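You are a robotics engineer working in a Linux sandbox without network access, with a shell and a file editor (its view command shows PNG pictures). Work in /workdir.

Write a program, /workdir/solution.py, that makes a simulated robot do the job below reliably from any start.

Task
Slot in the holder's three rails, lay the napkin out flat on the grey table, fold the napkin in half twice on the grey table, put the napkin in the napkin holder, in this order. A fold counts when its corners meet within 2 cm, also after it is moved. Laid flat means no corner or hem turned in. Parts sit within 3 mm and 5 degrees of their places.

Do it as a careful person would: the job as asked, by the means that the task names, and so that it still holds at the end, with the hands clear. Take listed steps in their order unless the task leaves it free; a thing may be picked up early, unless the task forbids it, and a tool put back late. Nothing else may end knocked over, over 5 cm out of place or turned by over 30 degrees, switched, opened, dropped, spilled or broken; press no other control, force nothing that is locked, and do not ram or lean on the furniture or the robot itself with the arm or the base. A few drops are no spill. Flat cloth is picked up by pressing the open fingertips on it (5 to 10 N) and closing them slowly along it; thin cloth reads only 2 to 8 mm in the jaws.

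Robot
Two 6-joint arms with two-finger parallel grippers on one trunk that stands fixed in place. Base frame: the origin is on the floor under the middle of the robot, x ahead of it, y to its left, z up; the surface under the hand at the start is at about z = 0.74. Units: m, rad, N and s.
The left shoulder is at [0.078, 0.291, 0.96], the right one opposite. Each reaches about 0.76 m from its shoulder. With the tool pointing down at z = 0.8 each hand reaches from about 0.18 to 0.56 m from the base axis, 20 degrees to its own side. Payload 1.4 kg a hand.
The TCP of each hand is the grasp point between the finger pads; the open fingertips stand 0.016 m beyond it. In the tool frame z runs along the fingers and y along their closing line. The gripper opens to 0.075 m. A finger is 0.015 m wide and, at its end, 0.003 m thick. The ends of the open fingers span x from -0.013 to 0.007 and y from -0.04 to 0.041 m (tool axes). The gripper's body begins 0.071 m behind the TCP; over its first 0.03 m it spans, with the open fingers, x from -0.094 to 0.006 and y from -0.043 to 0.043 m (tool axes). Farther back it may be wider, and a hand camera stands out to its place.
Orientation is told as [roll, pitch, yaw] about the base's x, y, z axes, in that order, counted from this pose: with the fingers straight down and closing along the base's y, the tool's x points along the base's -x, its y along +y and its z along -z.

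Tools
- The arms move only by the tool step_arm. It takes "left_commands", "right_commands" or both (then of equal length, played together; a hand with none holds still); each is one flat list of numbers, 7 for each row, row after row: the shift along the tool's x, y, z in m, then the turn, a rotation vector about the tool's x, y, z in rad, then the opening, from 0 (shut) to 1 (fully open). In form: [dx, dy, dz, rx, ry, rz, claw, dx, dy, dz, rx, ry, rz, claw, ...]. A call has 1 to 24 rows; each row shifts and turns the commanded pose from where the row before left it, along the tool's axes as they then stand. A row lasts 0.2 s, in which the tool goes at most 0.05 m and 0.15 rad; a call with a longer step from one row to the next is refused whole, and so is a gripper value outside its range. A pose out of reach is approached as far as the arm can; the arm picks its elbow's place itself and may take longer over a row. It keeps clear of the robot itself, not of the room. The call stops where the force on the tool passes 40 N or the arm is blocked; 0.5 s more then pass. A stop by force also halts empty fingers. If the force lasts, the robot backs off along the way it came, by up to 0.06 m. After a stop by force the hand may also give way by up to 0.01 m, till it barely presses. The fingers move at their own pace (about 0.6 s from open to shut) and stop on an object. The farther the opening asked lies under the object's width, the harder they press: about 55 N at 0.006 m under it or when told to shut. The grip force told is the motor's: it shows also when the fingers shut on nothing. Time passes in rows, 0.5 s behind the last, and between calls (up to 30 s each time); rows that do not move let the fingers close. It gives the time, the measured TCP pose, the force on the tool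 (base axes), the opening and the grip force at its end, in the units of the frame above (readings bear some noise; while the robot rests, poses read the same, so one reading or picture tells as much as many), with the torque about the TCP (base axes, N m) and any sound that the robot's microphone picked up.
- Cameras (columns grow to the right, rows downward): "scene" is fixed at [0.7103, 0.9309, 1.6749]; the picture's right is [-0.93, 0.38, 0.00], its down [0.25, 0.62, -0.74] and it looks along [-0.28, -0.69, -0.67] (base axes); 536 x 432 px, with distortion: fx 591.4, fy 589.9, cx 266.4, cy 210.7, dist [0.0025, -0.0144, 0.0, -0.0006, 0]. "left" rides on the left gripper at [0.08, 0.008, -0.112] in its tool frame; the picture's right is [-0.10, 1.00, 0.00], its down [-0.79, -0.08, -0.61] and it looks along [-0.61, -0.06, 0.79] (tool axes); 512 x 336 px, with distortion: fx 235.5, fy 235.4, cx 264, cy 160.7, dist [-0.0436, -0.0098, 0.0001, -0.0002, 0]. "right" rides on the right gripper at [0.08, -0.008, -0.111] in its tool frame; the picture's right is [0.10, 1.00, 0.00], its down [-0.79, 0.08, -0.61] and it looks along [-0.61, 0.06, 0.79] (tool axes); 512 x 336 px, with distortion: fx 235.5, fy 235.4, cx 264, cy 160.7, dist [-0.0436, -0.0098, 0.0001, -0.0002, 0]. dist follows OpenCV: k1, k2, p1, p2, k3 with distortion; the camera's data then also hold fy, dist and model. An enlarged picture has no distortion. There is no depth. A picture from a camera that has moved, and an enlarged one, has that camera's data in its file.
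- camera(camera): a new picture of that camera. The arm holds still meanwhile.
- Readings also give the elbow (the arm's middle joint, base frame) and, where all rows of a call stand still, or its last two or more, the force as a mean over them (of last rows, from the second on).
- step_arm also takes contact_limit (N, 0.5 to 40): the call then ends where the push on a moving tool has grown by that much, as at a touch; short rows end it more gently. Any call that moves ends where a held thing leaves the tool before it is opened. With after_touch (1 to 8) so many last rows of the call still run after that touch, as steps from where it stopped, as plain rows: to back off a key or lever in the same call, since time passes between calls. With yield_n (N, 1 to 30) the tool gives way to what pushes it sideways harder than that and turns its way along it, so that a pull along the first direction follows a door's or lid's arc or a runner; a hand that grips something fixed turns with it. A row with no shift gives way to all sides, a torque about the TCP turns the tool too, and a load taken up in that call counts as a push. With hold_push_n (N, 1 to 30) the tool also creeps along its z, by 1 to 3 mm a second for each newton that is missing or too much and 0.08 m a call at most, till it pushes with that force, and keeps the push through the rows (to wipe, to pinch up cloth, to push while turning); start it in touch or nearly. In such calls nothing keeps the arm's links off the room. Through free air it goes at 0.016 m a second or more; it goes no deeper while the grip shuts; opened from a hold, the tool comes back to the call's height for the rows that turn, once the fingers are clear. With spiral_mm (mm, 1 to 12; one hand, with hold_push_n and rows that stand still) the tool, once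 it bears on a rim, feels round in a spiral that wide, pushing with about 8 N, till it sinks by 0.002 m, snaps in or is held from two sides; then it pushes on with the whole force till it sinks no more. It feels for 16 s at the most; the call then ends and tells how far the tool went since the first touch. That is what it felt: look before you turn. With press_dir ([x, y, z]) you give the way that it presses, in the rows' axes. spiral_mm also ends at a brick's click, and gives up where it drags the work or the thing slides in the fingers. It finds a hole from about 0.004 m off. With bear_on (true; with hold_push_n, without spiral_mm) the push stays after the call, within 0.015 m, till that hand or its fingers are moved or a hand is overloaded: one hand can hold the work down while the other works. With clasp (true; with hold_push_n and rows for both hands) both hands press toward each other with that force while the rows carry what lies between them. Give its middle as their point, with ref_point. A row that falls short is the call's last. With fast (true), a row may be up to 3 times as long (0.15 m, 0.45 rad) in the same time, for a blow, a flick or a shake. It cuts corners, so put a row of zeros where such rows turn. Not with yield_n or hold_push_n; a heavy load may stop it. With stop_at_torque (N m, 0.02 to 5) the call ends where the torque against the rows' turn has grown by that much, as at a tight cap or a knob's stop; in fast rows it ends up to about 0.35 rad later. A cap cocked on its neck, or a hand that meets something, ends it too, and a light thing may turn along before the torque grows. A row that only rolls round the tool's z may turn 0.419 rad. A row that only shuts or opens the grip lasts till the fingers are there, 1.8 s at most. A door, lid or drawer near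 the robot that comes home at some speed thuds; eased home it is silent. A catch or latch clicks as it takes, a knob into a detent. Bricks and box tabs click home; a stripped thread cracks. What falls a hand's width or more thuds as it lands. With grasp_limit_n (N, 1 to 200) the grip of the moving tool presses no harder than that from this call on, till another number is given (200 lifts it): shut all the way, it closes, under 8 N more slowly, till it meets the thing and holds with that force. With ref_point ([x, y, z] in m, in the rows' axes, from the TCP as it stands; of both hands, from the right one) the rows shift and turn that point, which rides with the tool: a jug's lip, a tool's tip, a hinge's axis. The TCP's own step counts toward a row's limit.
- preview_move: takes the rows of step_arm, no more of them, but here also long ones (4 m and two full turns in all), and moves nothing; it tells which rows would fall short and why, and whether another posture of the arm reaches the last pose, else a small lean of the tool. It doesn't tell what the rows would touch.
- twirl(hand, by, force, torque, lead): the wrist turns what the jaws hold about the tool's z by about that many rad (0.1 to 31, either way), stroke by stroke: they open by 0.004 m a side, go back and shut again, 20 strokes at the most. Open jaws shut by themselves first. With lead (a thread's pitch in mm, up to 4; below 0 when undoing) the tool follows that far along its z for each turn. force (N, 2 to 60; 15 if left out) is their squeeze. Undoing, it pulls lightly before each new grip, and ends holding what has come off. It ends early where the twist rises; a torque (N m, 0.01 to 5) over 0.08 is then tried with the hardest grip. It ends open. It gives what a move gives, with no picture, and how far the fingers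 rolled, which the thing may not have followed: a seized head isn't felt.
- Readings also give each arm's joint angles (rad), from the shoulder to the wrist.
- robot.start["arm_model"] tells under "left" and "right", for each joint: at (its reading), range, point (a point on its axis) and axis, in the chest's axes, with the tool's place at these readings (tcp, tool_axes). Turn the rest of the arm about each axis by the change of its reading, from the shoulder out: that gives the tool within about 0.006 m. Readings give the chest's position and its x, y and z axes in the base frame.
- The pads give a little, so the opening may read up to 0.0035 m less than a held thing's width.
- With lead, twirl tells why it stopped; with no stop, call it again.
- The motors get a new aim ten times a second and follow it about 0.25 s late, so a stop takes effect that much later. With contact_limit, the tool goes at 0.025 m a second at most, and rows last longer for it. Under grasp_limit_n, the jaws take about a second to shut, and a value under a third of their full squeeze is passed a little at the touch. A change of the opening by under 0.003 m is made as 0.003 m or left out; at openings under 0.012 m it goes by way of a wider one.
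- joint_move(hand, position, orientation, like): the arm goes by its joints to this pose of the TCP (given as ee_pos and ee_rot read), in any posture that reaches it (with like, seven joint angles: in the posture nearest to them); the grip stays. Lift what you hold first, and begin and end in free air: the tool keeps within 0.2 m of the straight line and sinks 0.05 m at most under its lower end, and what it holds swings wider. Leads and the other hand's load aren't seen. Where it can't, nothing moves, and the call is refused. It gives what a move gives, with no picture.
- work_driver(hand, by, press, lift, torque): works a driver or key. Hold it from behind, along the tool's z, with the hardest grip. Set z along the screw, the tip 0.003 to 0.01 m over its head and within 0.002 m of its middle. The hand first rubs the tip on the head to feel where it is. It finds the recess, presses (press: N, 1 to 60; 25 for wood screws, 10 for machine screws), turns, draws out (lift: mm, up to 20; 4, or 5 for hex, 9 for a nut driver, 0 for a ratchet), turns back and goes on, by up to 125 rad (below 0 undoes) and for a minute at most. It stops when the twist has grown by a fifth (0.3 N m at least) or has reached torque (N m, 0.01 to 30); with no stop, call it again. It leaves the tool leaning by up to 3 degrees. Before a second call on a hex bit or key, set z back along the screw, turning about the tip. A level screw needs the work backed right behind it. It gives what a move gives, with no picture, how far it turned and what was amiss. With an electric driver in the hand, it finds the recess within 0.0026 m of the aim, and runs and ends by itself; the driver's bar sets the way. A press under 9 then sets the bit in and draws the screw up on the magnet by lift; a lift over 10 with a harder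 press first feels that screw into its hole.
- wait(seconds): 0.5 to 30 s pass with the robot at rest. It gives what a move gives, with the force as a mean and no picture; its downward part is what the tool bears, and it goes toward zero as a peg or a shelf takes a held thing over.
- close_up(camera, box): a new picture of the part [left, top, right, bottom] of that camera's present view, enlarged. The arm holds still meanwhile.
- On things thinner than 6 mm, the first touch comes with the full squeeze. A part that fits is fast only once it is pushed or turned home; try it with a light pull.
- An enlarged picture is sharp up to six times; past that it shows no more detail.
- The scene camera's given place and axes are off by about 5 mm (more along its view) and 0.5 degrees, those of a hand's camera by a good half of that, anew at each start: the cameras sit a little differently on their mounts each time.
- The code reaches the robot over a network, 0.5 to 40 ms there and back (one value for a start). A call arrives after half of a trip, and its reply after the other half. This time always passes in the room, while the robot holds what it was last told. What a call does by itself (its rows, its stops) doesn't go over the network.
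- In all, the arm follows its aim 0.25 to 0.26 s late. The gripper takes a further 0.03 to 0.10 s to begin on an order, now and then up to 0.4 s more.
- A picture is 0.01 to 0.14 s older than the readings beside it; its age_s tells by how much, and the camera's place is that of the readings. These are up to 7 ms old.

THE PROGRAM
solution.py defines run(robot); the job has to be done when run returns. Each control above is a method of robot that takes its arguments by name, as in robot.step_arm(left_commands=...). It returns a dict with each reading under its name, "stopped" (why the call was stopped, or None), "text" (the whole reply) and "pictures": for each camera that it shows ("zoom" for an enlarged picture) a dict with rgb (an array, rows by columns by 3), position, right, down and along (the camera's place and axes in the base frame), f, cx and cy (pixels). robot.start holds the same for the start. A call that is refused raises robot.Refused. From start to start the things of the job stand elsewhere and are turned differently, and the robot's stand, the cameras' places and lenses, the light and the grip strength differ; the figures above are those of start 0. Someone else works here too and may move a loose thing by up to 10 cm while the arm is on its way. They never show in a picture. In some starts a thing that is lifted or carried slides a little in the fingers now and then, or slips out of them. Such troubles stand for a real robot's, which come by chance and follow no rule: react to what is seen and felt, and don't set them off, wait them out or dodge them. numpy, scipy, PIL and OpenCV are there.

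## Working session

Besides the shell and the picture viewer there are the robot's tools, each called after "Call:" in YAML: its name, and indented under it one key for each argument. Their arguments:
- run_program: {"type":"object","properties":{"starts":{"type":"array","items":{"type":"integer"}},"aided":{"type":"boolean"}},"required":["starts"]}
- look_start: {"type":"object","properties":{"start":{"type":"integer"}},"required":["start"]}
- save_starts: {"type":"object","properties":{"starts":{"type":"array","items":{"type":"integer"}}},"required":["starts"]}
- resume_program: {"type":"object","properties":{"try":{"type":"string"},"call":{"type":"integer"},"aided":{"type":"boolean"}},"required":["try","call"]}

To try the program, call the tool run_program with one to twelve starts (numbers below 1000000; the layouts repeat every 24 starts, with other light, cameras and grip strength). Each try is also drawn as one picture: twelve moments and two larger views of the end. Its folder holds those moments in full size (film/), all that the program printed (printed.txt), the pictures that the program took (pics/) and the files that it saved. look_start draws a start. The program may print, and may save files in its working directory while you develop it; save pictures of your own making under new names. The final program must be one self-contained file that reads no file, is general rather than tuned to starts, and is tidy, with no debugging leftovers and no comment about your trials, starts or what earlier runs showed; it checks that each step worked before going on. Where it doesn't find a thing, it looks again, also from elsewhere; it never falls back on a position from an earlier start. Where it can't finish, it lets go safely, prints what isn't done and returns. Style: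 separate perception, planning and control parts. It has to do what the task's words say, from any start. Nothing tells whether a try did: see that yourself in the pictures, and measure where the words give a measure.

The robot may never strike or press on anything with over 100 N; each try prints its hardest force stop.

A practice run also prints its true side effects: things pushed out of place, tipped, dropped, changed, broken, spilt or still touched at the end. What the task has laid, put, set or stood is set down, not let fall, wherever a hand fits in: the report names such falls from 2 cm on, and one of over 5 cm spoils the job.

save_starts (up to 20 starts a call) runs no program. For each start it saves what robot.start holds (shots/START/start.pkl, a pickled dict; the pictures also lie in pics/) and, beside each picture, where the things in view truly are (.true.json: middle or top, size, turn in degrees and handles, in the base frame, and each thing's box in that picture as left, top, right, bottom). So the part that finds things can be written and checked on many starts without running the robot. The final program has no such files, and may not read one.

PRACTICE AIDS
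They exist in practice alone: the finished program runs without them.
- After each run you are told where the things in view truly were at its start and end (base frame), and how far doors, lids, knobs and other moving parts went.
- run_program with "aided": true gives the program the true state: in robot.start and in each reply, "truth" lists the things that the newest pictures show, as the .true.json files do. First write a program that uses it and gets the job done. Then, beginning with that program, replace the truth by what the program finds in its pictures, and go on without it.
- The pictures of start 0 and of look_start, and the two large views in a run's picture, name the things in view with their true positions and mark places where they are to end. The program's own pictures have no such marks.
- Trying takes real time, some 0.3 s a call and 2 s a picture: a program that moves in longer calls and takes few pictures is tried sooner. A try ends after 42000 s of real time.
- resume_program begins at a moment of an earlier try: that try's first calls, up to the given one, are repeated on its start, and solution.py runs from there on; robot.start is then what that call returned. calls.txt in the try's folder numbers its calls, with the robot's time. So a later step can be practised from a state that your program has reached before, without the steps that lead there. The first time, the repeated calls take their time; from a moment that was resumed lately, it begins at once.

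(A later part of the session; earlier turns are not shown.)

View /workdir/view/a.png

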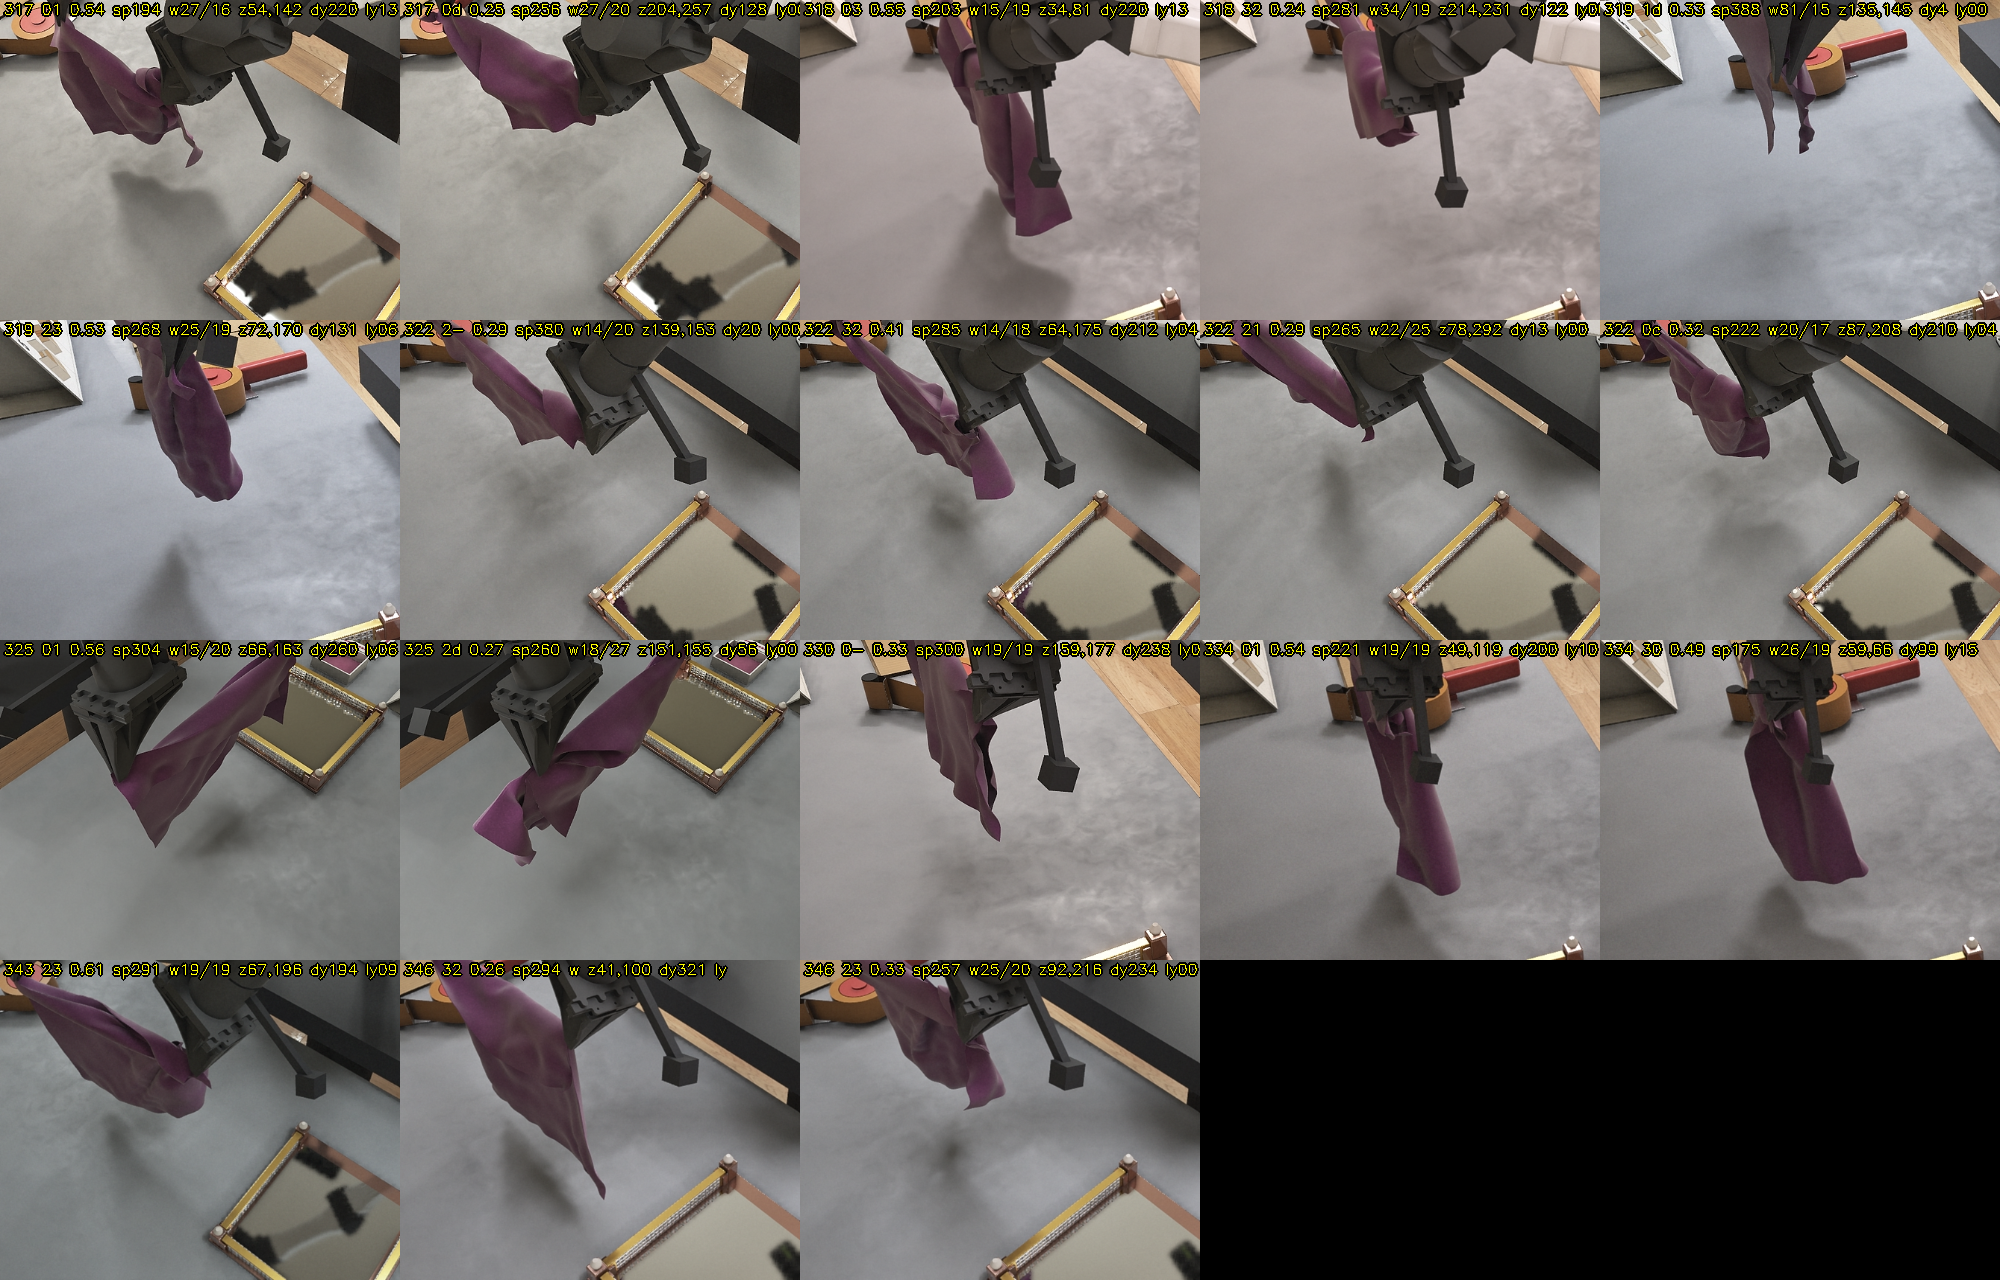

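```bash
cd /workdir && ls && cat build.py && cat ed.py && wc -l parts/* && cat expc.py exp.py
```

```text
an1.py
an10.py
an11.py
an12.py
an13.py
an14.py
an15.py
an16.py
an2.py
an3.py
an4.py
an5.py
an6.py
an7.py
an8.py
an9.py
av.py
big.py
build.py
coll.pkl
crop.py
ds.py
ds1.log
ds1.pkl
ds2.pkl
dv.py
e.py
e1.py
e2.py
e3.py
ed.py
err.pkl
err2.pkl
exp.py
exp_comb.py
exp_full.py
exp_turn.py
expc.py
f1.py
f10.py
f11.py
f2.py
f3.py
f4.py
f5.py
f6.py
f7.py
f8.py
f9.py
f9b.py
fc.py
fl.sh
ft.py
fz.py
g1.py
gr.py
grid.py
gs.py
hm.py
hv.py
lg.sh
lib.py
ly.py
lying.pkl
mock.py
mock2.py
mt.py
none.py
parts
parts_039
parts_043
parts_049
parts_050
parts_061
parts_072
parts_076
parts_078
parts_082
parts_090
parts_094
parts_101
parts_102
parts_104
parts_110
parts_111
parts_113
parts_114
parts_117
parts_118
parts_122
parts_123
parts_126
parts_127
pics
pin.py
plan.py
pv.py
q1.py
q2.py
q3.py
q4.py
rt.py
runs
rv.py
sheet.py
shots
skew.pkl
solution.py
st.py
start0
sv.py
t1.py
t10.py
t100.py
t11.py
t12.py
t13.py
t14.py
t15.py
t16.py
t17.py
t18.py
t19.py
t2.py
t20.py
t21.py
t22.py
t23.py
t24.py
t25.py
t26.py
t27.py
t28.py
t29.py
t3.py
t30.py
t31.py
t32.py
t33.py
t4.py
t40.py
t41.py
t42.py
t43.py
t44.py
t45.py
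t46.py
t47.py
t48.py
t49.py
t5.py
t51.py
t52.py
t53.py
t54.py
t6.py
t60.py
t61.py
t62.py
t63.py
t64.py
t65.py
t66.py
t67.py
t68.py
t69.py
t7.py
t70.py
t71.py
t72.py
t73.py
t74.py
t75.py
t76.py
t77.py
t78.py
t79.py
t8.py
t80.py
t81.py
t82.py
t83.py
t84.py
t85.py
t86.py
t87.py
t88.py
t89.py
t9.py
t90.py
t92.py
t93.py
t94.py
t95.py
t96.py
t97.py
t98.py
t99.py
tl.sh
ua.py
ub.py
ul.py
uv.py
v.py
view
zc.py
import sys,glob,re
src=''.join(open(f).read() for f in sorted(glob.glob('/workdir/parts/p[0-9]*.py')))
if len(sys.argv)>1 and sys.argv[1]!='final':
    for a in sys.argv[1:]: src+='\n'+open(a).read()
else:
    src=''.join(l for l in src.splitlines(True) if not l.rstrip().endswith('#DEV'))
open('/workdir/solution.py','w').write(src); compile(src,'solution.py','exec'); print(len(src.splitlines()),'lines')
import glob
def sub(p,a,b,n=1):
    p=glob.glob(f'/workdir/parts/{p}*.py')[0] if not p.endswith('.py') else p
    s=open(p).read(); assert s.count(a)>=1,(p,a); assert n==0 or s.count(a)==n,(p,a,s.count(a)); open(p,'w').write(s.replace(a,b))
def cut(p,a,b,new=''):
    """replace from marker a up to (not including) marker b (None = end of file)"""
    p=glob.glob(f'/workdir/parts/{p}*.py')[0] if not p.endswith('.py') else p
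    s=open(p).read(); i=s.index(a); j=len(s) if b is None else s.index(b,i+1); open(p,'w').write(s[:i]+new+s[j:])
    18 parts/base0.py
    93 parts/dev.py
    37 parts/p00_head.py
    66 parts/p05_dev.py
    95 parts/p10_geometry.py
   188 parts/p20_view.py
   103 parts/p22_holder.py
    93 parts/p24_calibration.py
   116 parts/p26_rails.py
   114 parts/p30_napkin.py
    90 parts/p32_sheet.py
    65 parts/p34_hems.py
   108 parts/p40_kin.py
   132 parts/p42_poses.py
   307 parts/p44_grips.py
   115 parts/p45_folds.py
   103 parts/p46_slots.py
   246 parts/p60_control.py
   221 parts/p70_job.py
   158 parts/p72_cloth.py
   295 parts/p74_spread.py
   246 parts/p76_rails.py
   344 parts/p78_fold.py
    53 parts/p90_run.py
  3406 total
def scoop_axes(psi,th,side): return tool_axes(psi+side*np.pi/2,th*direction(psi))
def low_pose(low,axes,opening):
    up=axes[:,1]*np.sign(axes[2,1]); return tip_pose(low+(opening/2+0.003)*up,axes)
def guarded(f):
    def run(robot):
        try: f(robot)
        except KeyboardInterrupt: log('watchdog')
        except Exception:
            import traceback; log('ERROR',traceback.format_exc())
    return run
import glob
def from_half(robot,run='104',which=0):
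    f=sorted(glob.glob(f'/workdir/runs/{run}_start{start_number()}/ck_half_*.pkl'),key=lambda s:int(s.split('_')[-1][:-4]))[which]
    b,extra=restore(Bench,robot,f); DEV['limit']=700; DEV['judge']=lambda *a:True
    F=Folder(b); place=half_place(b.holder); c=F.crease=object.__new__(CreasePoses); left=b.rig.left
    c.end=place@flat_pose([0.0,-HALF_SIDE/2,0.0],np.pi/2)
    hs=[(c.end@Pose([c.BITE-.003,0,.012],rot([0,-t,0]))).inverse()@left.goal for t in np.arange(-4,12)*.1]
    c.holds={left:min(hs,key=lambda h:abs(h.R[2,1]))}
    return b,F,Sheet(place,HALVED)
def from_quarter(robot,f):
    b,extra=restore(Bench,robot,'/workdir/runs/'+f); DEV['limit']=700; DEV['judge']=lambda *a:True
    return b,Folder(b),Sheet(Pose(*extra['frame']),QUARTERED)
def crease_shot(rig,crease,tag):
    DEV['tag']='w-'+tag; v=rig.look('left'); DEV['tag']='c-'+tag; rig.zoom(rig.left.tip*[1,1,0]+[0,0,TABLE_Z+.01],.05,'left',v); zoom(rig,'z-'+tag,crease@[.03,-.02,.01],.09)
    log('HEM',tag,rig.left.width,(crease.inverse() @ np.array([*corners_true(), rig.left.tip, rig.right.tip]) * 1000).round().astype(int).tolist())
@guarded
def run(robot):
    b,extra=restore(Bench,robot,'/workdir/runs/122_start222/ck_flat_220.pkl'); DEV['limit']=600
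    S=Spreader(b)
    def see():
        s=b.see_sheet(Pose(S.middle),SPREAD); c=s.frame.inverse()@corners_true(); t=-(np.ptp(c@[1,1,0])-np.ptp(c@[1,-1,0]))/2
        log('SKEW',round(s.skew*1000,1),'true',round(t*1000,1),s.is_neat(SPREAD)); return s
    for by in (.015,-.015,.025,-.025):
        s=see(); st=plan_shear(b.arms,s,by,b.holder); log('SHEAR',by,bool(st))
        if st: S.hands.press_along(st)
    see()
```

```bash
cd /workdir && cat parts/p78* && cat parts/p45* && cat parts/p90*
```

```text
class Folder:
    """Folds the napkin in half twice, and puts it in the holder. Each step gives the sheet that it leaves, or None."""

    RIDGE_OPENING, INSET, ALLOWANCE = 0.045, 0.018, 0.002

    def __init__(self, bench):
        self.bench, self.rig, self.hands = bench, bench.rig, ClothHands(bench)
        self.crease, self.holds, self.open_corners = None, {}, []
        self.tilts = {self.rig.left: 0.002, self.rig.right: -0.02}

    def find_corner(self, arm, sheet, corner, hover, z=TABLE_Z + 0.001):
        """The frame of one of the sheet's corners, as the camera sees it from close by. None if it is not there."""
        self.bench.travel({arm: hover}, JAW_TRAVEL)
        DEV['tag'] = 'corner'  #DEV
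        points = sheet.outline_in(Sight(self.rig.look(arm.name), z))
        points = points[np.linalg.norm(points - sheet.at(*corner), axis=1) < 0.1]
        seen = sheet.fitted(points, 1e-4) if len(points) > 70 else None
        if seen: log('  corner', arm.name, corner, len(points), ((seen.at(*corner) - sheet.at(*corner)) @ sheet.frame.R * 1000).round(1), round(seen.frame.yaw - sheet.frame.yaw, 3))  #DEV
        if seen is None or np.linalg.norm((points - seen.at(*corner))[:, :2], axis=1).min() > 0.015:
            return None
        return Pose(seen.at(*corner), seen.frame.R)

    def corners_near(self, frame):
        """Whether the layers' corners lie near each other at the open corner in this frame, as far as the left hand sees them."""
        arm = self.rig.left
        self.bench.travel({arm: view_pose(arm, frame @ [0.033, -0.033, 0.0], -1.0, 0.3, 0.3) or arm.goal}, JAW_TRAVEL)
        DEV['tag'] = 'w-mend'  #DEV
        view = self.rig.look(arm.name)
        outer = outer_corner(view, frame, 1, 0.003, 0.06)
        if outer is None:
            return True
        corner = frame @ flat_pose(outer, 0.75 * np.pi)
        DEV['tag'] = 's-mend'  #DEV
        corners = layer_corners(self.rig.zoom(corner @ [-0.014, 0.0, 0.0], 0.05, arm.name, view), corner)
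        c = corners_true(); c = c if c is None else c[np.linalg.norm(c - corner.p, axis=1) < .2]; log('GAP', 'm' if c is None or len(c) > 2 else 'f', 99 if corners is None else round(1000 * widest_gap(corners)), 'true', 0 if c is None or not len(c) else round(1000 * widest_gap(c)))  #DEV
        return corners is None or widest_gap(corners) < CORNERS_NEAR

    def slide_to(self, sheet, place, then=None):
        """Slides the quarter to a place, and then on by a shift, in one stroke. Tells whether a hand could."""
        spots = [sheet.at(-0.25, 0.25), sheet.frame.p] + [sheet.at(u, v) for u in (-0.4, 0.4) for v in (-0.4, 0.4)]
        motion, edge = place @ sheet.frame.inverse(), self.bench.holder.p[0] - TABLE_BEFORE
        return self.hands.slide([spot for spot in spots if (motion @ spot)[0] > edge + 0.06], motion, then)

    def comb_corner(self, sheet):
        """Slides the quarter's open corner out over the table's edge and back, which opens it where it is tucked under."""
        sheet = self.bench.see_sheet(sheet.frame, QUARTERED)
        if sheet is None or sheet.half.max() > 1.25 * QUARTERED[0]:
            return None
        yaw = sheet.frame.yaw + np.clip(wrap(-2.0 - sheet.frame.yaw), -1.6, 1.6)
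        out, back = flat_pose(self.bench.holder.p + [0.052 - TABLE_BEFORE, -0.33, 0.0], yaw), 0.15 * direction(-0.15)
        return Sheet(out.shifted(back), QUARTERED) if self.slide_to(sheet, out, back) else sheet

    def bring_to(self, sheet, place):
        """Slides the quarter to a place. Where that rolls its last crease under, it draws it back a little.

        The cloth may turn less than the hand, and its four sides look alike: it is taken to have turned by about two thirds."""
        expected, unrolled = sheet.frame, False
        for slack in np.linspace(1.0, 2.0, 6):
            sheet = self.bench.see_sheet(expected, QUARTERED)
            if sheet is None or sheet.half.max() > 1.25 * QUARTERED[0]:
                return None
            self.open_corners, turn = [sheet.at(1, -1)], wrap(place.yaw - sheet.frame.yaw)
            if sheet.half[0] < QUARTERED[0] - 0.009 and not unrolled:
                step, place, unrolled = sheet.frame @ Pose(0.06 * AHEAD), place @ Pose(0.02 * AHEAD), True
            elif norm(sheet.frame.p - place.p) > 0.02 + 0.015 * slack or abs(turn) > 0.15 * slack:
                step = flat_pose(place.p, sheet.frame.yaw + np.clip(1.2 * turn, -1.3, 1.3))
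            else:
                return Sheet(sheet.frame, QUARTERED)
            if not self.slide_to(sheet, step):
                return None
            expected = Pose(step.p, sheet.frame.toward(step, 0.65).R)
        return None

    def find_middle(self, arm, sheet, pose):
        """Where the middle line ends on this arm's side: it looks at both corners, with the hand standing as in pose.

        The sheet's x runs across the middle line; the arm is surer of the near corner. Gives None if it sees neither."""
        side = np.sign((sheet.frame.inverse() @ pose.p)[1])
        seen = self.bench.look_over(arm, sheet, tool_yaw(pose), TABLE_Z + 0.002)
        if seen is None:
            return None
        for run in (0.13, 0.1, 0.07, 0.04, 0.0):
            raised = carry_pose(pose @ FINGERTIP + (0.1 - 0.3 * run) * UP, tool_yaw(pose), np.clip(pose.R[:, 2] @ direction(tool_yaw(pose)), -0.3, 0.3))
            hovers = {end: arm.chain.solve(raised.shifted(end * run * sheet.frame.R[:, 0]))[0] for end in (-1, 1)}
            if all(arm.chain.off_stand(q) > 0.035 for q in hovers.values()):
                break
        corners = {end: self.find_corner(arm, seen, (end, side), arm.chain.forward(q)) for end, q in hovers.items()}
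        found = {end: corner.p - end * HALF_SIDE * seen.frame.R[:, 0] for end, corner in corners.items() if corner is not None}
        return np.average(list(found.values()), axis=0, weights=[3 - end for end in found]) if found else None

    def lay(self, crease):
        """Lifts the pinched line and draws it down to its place. The right hand lets go of it. Tells whether the left one keeps it."""
        rig, right = self.rig, self.rig.right
        paths = [crease.path(arm) for arm in self.bench.arms]
        for speed, *parts in zip((0.02, 0.015), *paths):
            rig.move(*[dict(zip(self.bench.arms, map(Way, poses))) for poses in zip(*parts)], speed=speed)
            if len(self.hands.holding()) < 2:
                return False
        rig.settle(self.bench.arms, 0.003)
        zoom(rig, 'z-laid', crease.end @ [0.08, 0, 0]); log('  widths', [a.width for a in self.bench.arms])  #DEV
        rig.move({right: Way(opening=0.018)}, *[{right: Way(crease.station(right, *where))} for where in
                                                ((-0.007, 0.012), (-0.025, 0.02, 0.2), (-0.02, 0.08, 0.1))], speed=0.012)
        return bool(self.hands.holding())

    def ridge_pose(self, arm, sheet):
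        """The pinch at this arm's end of the middle line, or None. It allows for the hand's giving way as it presses."""
        bench, inset = self.bench, -self.INSET * arm.side * sheet.frame.R[:, 1]
        outside = pinch_pose(arm, sheet.at(0, arm.side) + inset, heading(inset), 0.0, bench.holder)[0]
        bench.rest([] if self.hands.holding() else [self.rig.other(arm)])
        middle = None if outside is None else self.find_middle(arm, sheet, outside)
        if middle is None:
            return None
        return pinch_pose(arm, middle + inset + self.ALLOWANCE * sheet.frame.R[:, 0], sheet.frame.yaw - np.pi / 2, 0.0, bench.holder, 0.25 - 0.05 * arm.side)[0]

    def pinch_ridge(self, sheet):
        """Pinches up both ends of the middle line. Tells whether both hands hold it in a single pleat."""
        for _ in range(3):
            poses = {arm: self.ridge_pose(arm, sheet) for arm in self.bench.arms if arm not in self.hands.holding()}
            log('FOLD', {a.name: p and (p @ FINGERTIP).round(3).tolist() + [round(tool_yaw(p), 2), round(float(np.arccos(-p.R[2, 2])), 2), round(self.tilts[a], 3)] for a, p in poses.items()})  #DEV
            if None in poses.values():
                break
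            self.bench.travel({arm: hovering(pose) for arm, pose in poses.items()}, self.RIDGE_OPENING)
            for arm in self.hands.pinch({arm: tilted(pose, self.tilts[arm]) for arm, pose in poses.items()}, self.RIDGE_OPENING, within=0.0025):
                self.tilts[arm] += np.clip(4 * self.hands.drifts.get(arm, 0.0), -0.015, 0.015)
            for arm in [arm for arm in self.hands.holding() if arm.width > 0.004]:
                self.hands.unpinch([arm], self.RIDGE_OPENING)
            if len(self.hands.holding()) == 2:
                return True
        for arm in self.hands.holding():
            self.hands.unpinch([arm], self.RIDGE_OPENING)
        return False

    def halve(self, sheet):
        """Pinches up the middle line, lifts that, and lays both halves down behind it."""
        self.open_corners = []
        if not self.pinch_ridge(sheet):
            return None
        zoom(self.rig, 'z-pinched', sheet.frame.p)  #DEV
        place = half_place(self.bench.holder)
        self.crease = CreasePoses(*self.bench.arms, place)
        return Sheet(place, HALVED) if self.lay(self.crease) else None

    def hand_over(self, sheet, crease):
        """The left hand lays its end of the crease on a finger of the right one, which runs up to that end and takes it.

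        Gives the frame of the sheet's near open corner as each arm has it. None if the hand is empty or the fold is untrue."""
        rig, (left, right) = self.rig, self.bench.arms
        own = Pose(sheet.at(-1, 1), sheet.frame.R)

        def under(x, back=0.0, z=0.008, opening=0.04):
            return own @ HemPoses.holding([x, HemPoses.HOLD[1] - back, z], 0.0, opening).turned(3 * (x - 0.035) * UP, [x, HemPoses.HOLD[1], z])

        rig.go(left, crease.station(left, 0.002, 0.035, -0.4), speed=0.012, settle=0.004)
        self.bench.travel({right: under(0.085, 0.06, 0.05)}, 0.04)
        DEV['tag'] = 'before'; rig.look('right'); hem_shot(rig, {left: own}, 'before')  #DEV
        rig.go(right, under(0.08, 0.04), speed=0.02, settle=0.003)
        rig.go(right, under(0.08), speed=0.012, free=False)
        rig.move({left: Way(crease.station(left, 0.0, 0.028, -0.3))}, {left: Way(opening=0.018)},
                 *[{left: Way(crease.station(left, *where, -0.4).shifted(-out * own.R[:, 0]))} for out, *where in
                   ((0.0, -0.004, 0.028), (0.0, -0.018, 0.034), (0.03, -0.015, 0.08), (0.03, 0.06, 0.09))], speed=0.012, free=False)
        rig.go(right, under(HemPoses.HOLD[0]), speed=0.012, free=False, settle=0.004)
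        DEV['tag'] = 'trace'  #DEV
        end = outer_corner(rig.look("right"), own @ Pose(-HALF_SIDE * LEFT), -1, 0.018, 0.06)
        end = -0.012 if end is None else np.clip(end[0], -0.03, 0.01)
        log('  depth right', end)  #DEV
        x = HemPoses.HOLD[0] + min(end, 0.0)
        rig.move({right: Way(under(x))}, {right: Way(under(x, opening=0.0), 0.0)}, {right: Way()}, speed=0.009, free=False)
        self.holds[right] = np.array([x - end, 0.03, 0.0])
        if not self.hands.holding() or not self.corners_near(own):
            return None
        corner = self.find_corner(left, sheet, (-1, 1), own @ carry_pose([0.02, -0.03, 0.08], -0.9), TABLE_Z + 0.002)
        if corner is None:
            return None
        return {left: self.feel_table(Pose(at_height(corner.p, TABLE_Z), own.R)), right: own @ Pose(end * AHEAD)}

    def feel_table(self, frame):
        """This frame of the open corner, at the height at which the left hand's lower finger meets the table before it."""
        arm = self.rig.left
        high, low, down = (frame @ HemPoses.tracing([-0.03, -0.05, z], 0.25) for z in (0.06, 0.015, 0.0))
        self.rig.move({arm: Way(high, JAW_TRAVEL)}, {arm: Way(low)}, speed=0.02, settle=0.003)
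        self.hands.touch_down({arm: down})
        height = (arm.pose @ down.inverse() @ frame @ [-0.03, -0.05, 0.0])[2] - TABLE_Z
        log('  FELT', round(height * 1000, 1))  #DEV
        self.rig.go(arm, low, speed=0.02)
        return frame.shifted(np.clip(height, -0.01, 0.012) * UP)

    def take_hem(self, frames, aside=0.009):
        """Lifts the end of the crease, and takes the hem's corner with the left hand. Tells whether both hands hold both layers.

        The left finger goes under the hem no farther aside than this from the right hand."""
        rig, (left, right), grip = self.rig, self.bench.arms, HemPoses.GRIP
        entry = min(-0.122, (frames[left].inverse() @ frames[right] @ HemPoses.HOLD)[1] + aside)
        clear = next((roll for roll in (0.4, 0.5, 0.6) if can_hold(left, frames[left] @ HemPoses.tracing([-0.026, entry, 0.014], roll))), 0.7)
        log('  ROLL', clear, round(entry * 1000), frames[left].p)  #DEV

        def tracing(tip, roll=0.0, opening=JAW_TRAVEL):
            return {left: Way(frames[left] @ HemPoses.tracing(tip, roll, opening), opening)}

        def lifting(height, raised):
            return {right: Way(frames[right] @ HemPoses.holding([self.holds[right][0], HemPoses.HOLD[1] + 0.004, height], raised))}

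        rig.move(tracing([-0.025, -0.05, 0.06], 0.3) | lifting(0.05, 1.0), tracing([-0.022, entry + 0.004, 0.03], clear),
                 tracing([-0.02, entry, 0.014], clear), speed=0.02, settle=0.003)
        hem_shot(rig, frames, 'ready'); rig.look('left')  #DEV
        rig.move(tracing([0.03, entry, 0.012], 0.35), tracing([0.032, -0.085, 0.013], 0.2), tracing(grip) | lifting(0.03, 0.6), speed=0.012, free=False)
        hem_shot(rig, frames, 'at')  #DEV
        seen = outer_corner(rig.look("left"), frames[left], 1, 0.022, 0.03)
        log('  held', None if seen is None else (seen[:2] * 1000).round())  #DEV
        self.holds[left] = at_height(grip if seen is None else grip - 0.4 * (seen + seen[1] * AHEAD), 0.0)
        rig.move(tracing(grip + 0.003 * UP, 0.0, 0.0), {left: Way()}, speed=0.009, free=False)
        hem_shot(rig, frames, 'aside')  #DEV
        return len(self.hands.holding()) == 2 and left.width > right.width - 0.00015

    def follow(self, turn, stations, speed):
        """Takes the held hem through these stations. Tells whether both hands keep it."""
        self.rig.move(*[{arm: Way(turn.pose(arm, *station)) for arm in self.bench.arms} for station in stations], speed=speed, free=False)
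        hem_shot(self.rig, turn.corners, f'at{stations[-1][1]}')  #DEV
        return len(self.hands.holding()) == 2

    def hang(self, turn):
        """Lifts the sheet by the held hem, and levels that till the sheet hangs straight. Tells whether both hands keep it."""
        right, stations = self.rig.right, HemTurn.RISE
        for _ in range(4):
            if not self.follow(turn, stations, 0.02):
                return False
            self.rig.settle(self.bench.arms, 0.003)
            low = outer_corner(self.rig.look("right"), turn.corners[right] @ Pose(-0.09 * AHEAD), -1, 0.03, 0.1)
            log('  hang', low, turn.slope)  #DEV
< truncated lines 231-241 >
... return False
        for speed, stations, reach in HemTurn.DOWN:
            if not self.follow(turn, stations, speed):
                return False
            turn.aim({arm: outer_corner(self.rig.look(arm.name), turn.corners[arm], arm.side, 0.002, reach, slants)
                      for arm, slants in zip(self.bench.arms, ((0.35, 2.8), (0.8,)))})
        return True

    def release(self, turn, arm):
        """Opens a hand on the landed hem, and draws it out sideways."""
        self.rig.go(arm, turn.leaving(arm, 0.0, JAW_TRAVEL), JAW_TRAVEL, speed=0.009, free=False)
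        self.rig.go(arm, turn.leaving(arm, 0.06, 0.04), 0.04, speed=0.012, free=False)
        self.hands.withdraw([arm])

    def land(self, turn):
        """Lays the held hem on the lower one, and lets go of it. Tells whether the corners then lie near each other."""
        left, right = self.bench.arms
        self.follow(turn, [HemTurn.LANDED], 0.012)
        self.rig.settle(self.bench.arms, 0.003)
        hem_shot(self.rig, turn.corners, 'land')  #DEV
        self.release(turn, left)
        hem_shot(self.rig, turn.corners, 'left')  #DEV
        self.release(turn, right)
        self.bench.rest([right])
        self.open_corners = [turn.corners[left].p]
        return self.corners_near(turn.corners[left])

    def quarter(self, sheet):
        """Brings the near end of the halved napkin onto the far one. The quarter's x points from its last crease to its hems."""
        frames = self.hand_over(sheet, self.crease)
        self.open_corners = [sheet.at(-1, 1), sheet.at(1, 1)]
        if frames is None or not any(self.take_hem(frames, aside) for aside in (0.009, 0.0)):
            return None
        turn = HemTurn(frames, self.holds)
        return self.comb_corner(Sheet(turn.place, QUARTERED)) if self.turn_hem(turn) and self.land(turn) else None

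    def scoop(self, crease):
        """Takes a crease, whose x points into the cloth, by its faces with the left hand. Tells whether that holds it.

        One finger rests on the table like a dustpan, and the right hand slides the napkin up it. That rolls the crease over,
        so the finger runs along under it before the jaws shut."""
        rig, (left, right), inward, press = self.rig, self.bench.arms, crease.R[:, 0], -6.0 * UP

        def pan(y, z, opening=0.04, x=-0.011):
            return crease @ scoop_pose([x, y, z], 0.0, np.pi, opening)

        end = pinch_pose(right, crease @ [0.04, 0.02, 0.0], crease.yaw + np.pi, 1.1, self.bench.holder, 0.4)[0]
        if end is None:
            return False
        begin = end.shifted(0.04 * inward)
        self.bench.travel({left: pan(0.04, 0.07, x=-0.025), right: hovering(begin)}, 0.04)
        rig.move({left: Way(pan(0.04, 0.012)), right: Way(begin.shifted(0.015 * UP), 0.06)}, speed=0.025, settle=0.003)
        self.hands.rock(self.hands.touch_down({right: begin}))
        rig.go(left, pan(0.04, -0.004), push=-4.0 * UP, speed=0.006, free=False)
        rig.go(right, right.goal.shifted(-0.05 * inward), push=press, speed=0.008, free=False)
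        rig.move({left: Way(pan(0.04, 0.01)), right: Way(right.pose, push=press)}, {left: Way(pan(-0.025, 0.01))}, speed=0.009, free=False)
        DEV['tag'] = 'under'; rig.look("left"); hem_shot(rig, {left: crease}, 'under')  #DEV
        rig.move({left: Way(pan(0.0, 0.01))}, {left: Way(pan(0.0, 0.012, 0.0), 0.0)}, {left: Way()}, speed=0.009, free=False)
        log('  scooped', left.width)  #DEV
        self.hands.withdraw([right] if self.hands.holding() else [left, right])
        return bool(self.hands.holding())

    def tow_in(self, arm):
        """Draws the held crease over the right rail, and lays it down before the left one."""
        inside = self.bench.holder @ flat_pose([0.0, 0.0, BASE_TOP], -np.pi / 2)

        def station(x, z, lean, opening=0.0):
            return {arm: Way(inside @ scoop_pose([x, -0.009, z], 0.0, np.pi, opening, lean), opening)}

        self.rig.move(station(0.2, 0.066, 0.85), speed=0.015); zoom(self.rig, 'z-tow', inside @ [.25, 0, 0])  #DEV
        self.rig.move(station(0.2, 0.066, 0.85), station(0.11, 0.066, 0.7), station(0.05, 0.06, 0.6), station(-0.04, 0.028, 0.6),
                      station(-0.052, 0.014, 0.55), speed=0.015, settle=0.003)
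        zoom(self.rig, 'z-laid', inside.p)  #DEV
        self.rig.move(station(-0.068, 0.014, 0.3, 0.03), station(-0.085, 0.028, 0.1, 0.04), station(-0.085, 0.08, 0.1, 0.04), speed=0.012, free=False)

    def check_inside(self, arm):
        """The quarter, if it lies neatly between the rails; else None."""
        self.bench.look_at_holder(arm)
        inside = self.bench.holder @ flat_pose([0.0, 0.0, BASE_TOP], -np.pi / 2)
        zoom(self.rig, 'z-inside', inside.p, .15)  #DEV
        sheet = self.bench.check_quarter(arm, inside, (0.3, 0.0), CORNERS_MEET)
        if sheet is None or np.abs(inside.inverse() @ sheet.frame.p)[:2].max() > 0.035 or self.bench.hides_corner(arm, sheet, sheet.frame.R[:, 1]):
            log('STEP', DEBUG.pop('step', None))  #DEV
            return None
        log('STEP', DEBUG.pop('step', None))  #DEV
        return sheet

    def put_in_holder(self, sheet):
        """Turns the quarter's last crease to the holder and, if its corners meet, scoops it up and draws it in."""
        bench, (left, right) = self.bench, self.bench.arms
        for _ in range(4):
            bench.look_at_holder(left)
            beside = flat_pose(bench.holder @ [-0.015, -0.35, 0.0], bench.holder.yaw - 1.5)
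            sheet = self.bring_to(sheet, beside)
            sheet = sheet and bench.check_quarter(right, sheet.frame, (0.8, 0.3), CORNERS_MEET)
            if sheet is None:
                return None
            bench.hides_corner(right, sheet, -sheet.frame.R[:, 0]); log('STEP', DEBUG.pop('step', None))  #DEV
            bench.rest([right])
            seen = bench.look_over(left, Sheet(sheet.frame, QUARTERED), -0.7, TABLE_Z + 0.008)
            if seen is not None and self.scoop(flat_pose(seen.at(-1, 0), seen.frame.yaw)):
                self.tow_in(left)
                return self.check_inside(left)
        return None


# =============================================================================
# Planning: the folds
# =============================================================================

HALF_SIDE = NAPKIN_SIDE / 2
AHEAD, LEFT = direction(0.0), direction(np.pi / 2)


def half_place(holder):
    """Where the halved napkin is to lie for both hands to reach its near end: x runs along it, y from its crease to its hems."""
    corner = [0.39, min(holder.p[1] - np.interp(holder.p[0], (0.45, 0.49), (0.205, 0.17)), 0.02), TABLE_Z]
    return flat_pose(corner, -0.55) @ Pose([HALF_SIDE, -HALF_SIDE / 2, 0.0])


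class CreasePoses:
    """The poses of hands that hold the first crease, on its way from the pinched line to its place.

    The frames' x point at the hems. BITE is how far the cloth reaches up between the fingers."""

    BITE = 0.02

    def __init__(self, left, right, place):
        self.end = place @ flat_pose([0.0, -HALF_SIDE / 2, 0.0], np.pi / 2)
        self.line = flat_pose(at_height((left.tip + right.tip) / 2, TABLE_Z + 0.012), heading(left.tip - right.tip) - np.pi / 2)
        self.holds = {arm: self.line.inverse() @ tip_pose(at_height(arm.tip, (arm.goal @ FINGERTIP)[2]), arm.pose.R) for arm in (left, right)}

    def station(self, arm, back, height, tilt=0.5):
        """The hand so far before the end and so high, its fingers pointing at the hems by as near to tilt as they can."""
        poses = [self.end @ Pose([self.BITE + back, 0.0, height], rot([0.0, -each, 0.0])) @ self.holds[arm]
                 for each in sorted(np.arange(-4, 12) * 0.1, key=lambda other: abs(other - tilt))]
        return next((pose for pose in poses if can_hold(arm, pose)), poses[0])

    def path(self, arm):
        """Up till both halves hang free, and then back and down so that they trail."""
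        free = HALF_SIDE - 0.028
        top = self.station(arm, free + 0.12, free + 0.042)
        return ([arching(self.line @ self.holds[arm], top, part, up) for part, up in ((0.0, 0.35), (0.15, 0.7), (0.4, 1.0), (0.7, 1.0), (1.0, 1.0))],
                [self.station(arm, *where) for where in ((free - 0.03, free - 0.015), (0.012, 0.025), (-0.003, 0.012))])


def scoop_pose(lower_tip, way, roll, opening, lean=1.04):
    """A hand that points this way with one finger over the other, as flat as the table lets it.

    At no roll the camera is on its left, and roll takes it down."""
    axes = tool_axes(way - np.pi / 2 + roll, lean * direction(way))
    return tip_pose(np.asarray(lower_tip) + (opening / 2 + 0.002) * np.sign(axes[2, 1]) * axes[:, 1], axes)


class HemPoses:
    """The hands' poses for the second fold, in the frame of the halved napkin's near open corner.

    The right hand takes the crease near its end and lifts it. The left one puts a finger under the raised hem,
    runs along it to the corner and takes both layers by their faces."""

    HOLD, GRIP = np.array([0.044, 0.026 - HALF_SIDE, 0.0]), np.array([0.03, -0.042, 0.012])

    @staticmethod
    def holding(tip, raised=0.0, opening=0.0):
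        """The right hand at the crease; raised, from 0 to 1, tips the end of the crease up."""
        return scoop_pose(tip, np.pi / 2 + 0.15, -0.3 * raised, opening, 1.04 + 0.16 * raised)

    @staticmethod
    def tracing(tip, roll=0.0, opening=JAW_TRAVEL):
        """The left hand at the hem; roll keeps it clear of the other hand and of the stand."""
        return scoop_pose(tip, -0.5 - 0.15 * roll, roll, opening)


class HemTurn:
    """The way of the held hem in the second fold: up, away from the robot while the free half trails, and back over that half.

    corners has, for each hand, the frame of the lower corner that its own is to meet, and holds where its fingertip lies from its own.
    A station is x, height, pitch and the part of the way gone to those frames. DOWN lists legs: a speed, stations, and how far
    from their places the corners are then looked for. slope is how much higher the left hand holds the hanging sheet."""

    RISE = ((0.03, 0.1, 0.4, 0.0), (0.0, 0.22, 0.7, 0.4), (-0.11, 0.32, 0.7))
    DOWN = ((0.015, ((0.02, 0.275, 0.7), (0.12, 0.21, 0.6), (0.17, 0.16, 0.5), (0.13, 0.12, 0.4)), 0.08),
            (0.012, ((0.08, 0.065, 0.1),), 0.045))
    LANDED = (0.034, 0.012, 0.0)
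    DEPTH = 0.036

    def __init__(self, frames, holds):
        self.holds, self.slope = holds, 0.015
        frame = next(frame for arm, frame in frames.items() if arm.side < 0)
        sides = {arm: Pose([0.0, (frame.inverse() @ arm.goal @ FINGERTIP)[1] - hold[1], frames[arm].p[2] - frame.p[2]]) for arm, hold in holds.items()}
        self.begins = {arm: frame @ side for arm, side in sides.items()}
        self.planned = {arm: flat_pose(frame.p + [0.02, -0.015, 0.0], -0.3) @ side for arm, side in sides.items()}
        self.corners = dict(self.planned)

    @property
    def place(self):
        one, other = self.corners.values()
        middle = one.toward(other, 0.5)
        return middle @ flat_pose([HALF_SIDE / 2, 0.0, TABLE_Z - middle.p[2]], np.pi)

    def aim(self, seen):
        """Moves the frames to where the corners were seen. One that was not seen goes with the other."""
        log('  lower', {a.name: None if s is None else (s[:2] * 1000).round() for a, s in seen.items()})  #DEV
        found = [shift for shift in seen.values() if shift is not None]
        mean = np.mean(found or [np.zeros(3)], axis=0)
        for arm, shift in seen.items():
            self.corners[arm] @= Pose(mean if shift is None else mean + np.clip(shift - mean, -0.015 * AHEAD, 0.015 * AHEAD))

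    def pose(self, arm, x, height, pitch, part=1.0, opening=0.0):
        """A hand that holds the hem from its side; pitch points the cloth down."""
        own, other = self.corners[arm], next(corner for each, corner in self.corners.items() if each is not arm)
        depth, y, _ = self.holds[arm]
        height += arm.side * np.interp(height, (0.1, 0.2), (0.0, self.slope / 2))
        tip = [x + (own.inverse() @ other.p)[0] * abs(y) / HALF_SIDE, y, height] + (depth - self.DEPTH) * rot(2 * pitch * LEFT) @ AHEAD
        hand = (HemPoses.tracing if arm.side > 0 else HemPoses.holding)(tip, 0.0, opening)
        return self.begins[arm].toward(own, part) @ hand.turned(pitch * LEFT, tip)

    def leaving(self, arm, aside, opening):
        return self.pose(arm, self.LANDED[0] - aside / 8, 0.012, 0.0, 1.0, opening).shifted(aside * arm.side * self.corners[arm].R[:, 1])


# =============================================================================
# The job: from start to end
# =============================================================================

def stow_napkin(bench):
    """Lays the napkin flat, folds it twice and puts it in the holder. Starts over, while there is time, where a step goes wrong."""
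    spreader, folder, misses = Spreader(bench), Folder(bench), 0
    for _ in range(20):
        try:
            sheet = folder.halve(spreader.lay_flat(folder.open_corners, anew=misses == 2))
            misses = 0 if sheet else misses % 2 + 1
            log('FOLD1', bool(sheet)); sheet and checkpoint(bench, f'half_{DEV["calls"]}')  #DEV
            sheet = sheet and folder.quarter(sheet)
            if not misses: log('FOLD2', bool(sheet)); checkpoint(bench, f'quarter_{DEV["calls"]}', frame=sheet and (sheet.frame.p, sheet.frame.R))  #DEV
            if sheet and folder.put_in_holder(sheet):
                return
            if sheet: log('PUT False')  #DEV
        except (ValueError, IndexError) as trouble:
            import traceback; log('ERROR', traceback.format_exc())  #DEV
            print(f"The napkin could not be made out ({trouble}); starting over with it.")
        folder.hands.put_down()
    raise Halt("the folds did not come out true")


def stand_clear(bench):
    """Lowers what a hand still holds to the table, lets go of it, and takes both hands out of the way."""
    ClothHands(bench).put_down()
    bench.rest(bench.arms)


def run(robot):
    robot = Counted(robot); DEV['limit'] = 3000; DEV['truth'] = robot.start.get('truth')  #DEV
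    bench, undone = Bench(robot), "the rails and the napkin"
    try:
        bench.find_holder()
        fitter = RailFitter(bench)
        fitter.fit_all()
        checkpoint(bench, 'rails')  #DEV
        undone = "folding the napkin and putting it in the holder"
        stow_napkin(bench)
        undone = "the rails"
        if fitter.inspect(needed=1):
            raise Halt("a rail no longer shows in its slot")
        log('DONE')  #DEV
    except KeyboardInterrupt: return log('watchdog')  #DEV
    except (Halt, robot.Refused) as trouble:
        log('HALT', trouble)  #DEV
        print(f"Not done: {undone}, as {trouble}.")
    else:
        print("Done: the rails are slotted in and the folded napkin lies in the holder.")
    stand_clear(bench)
```

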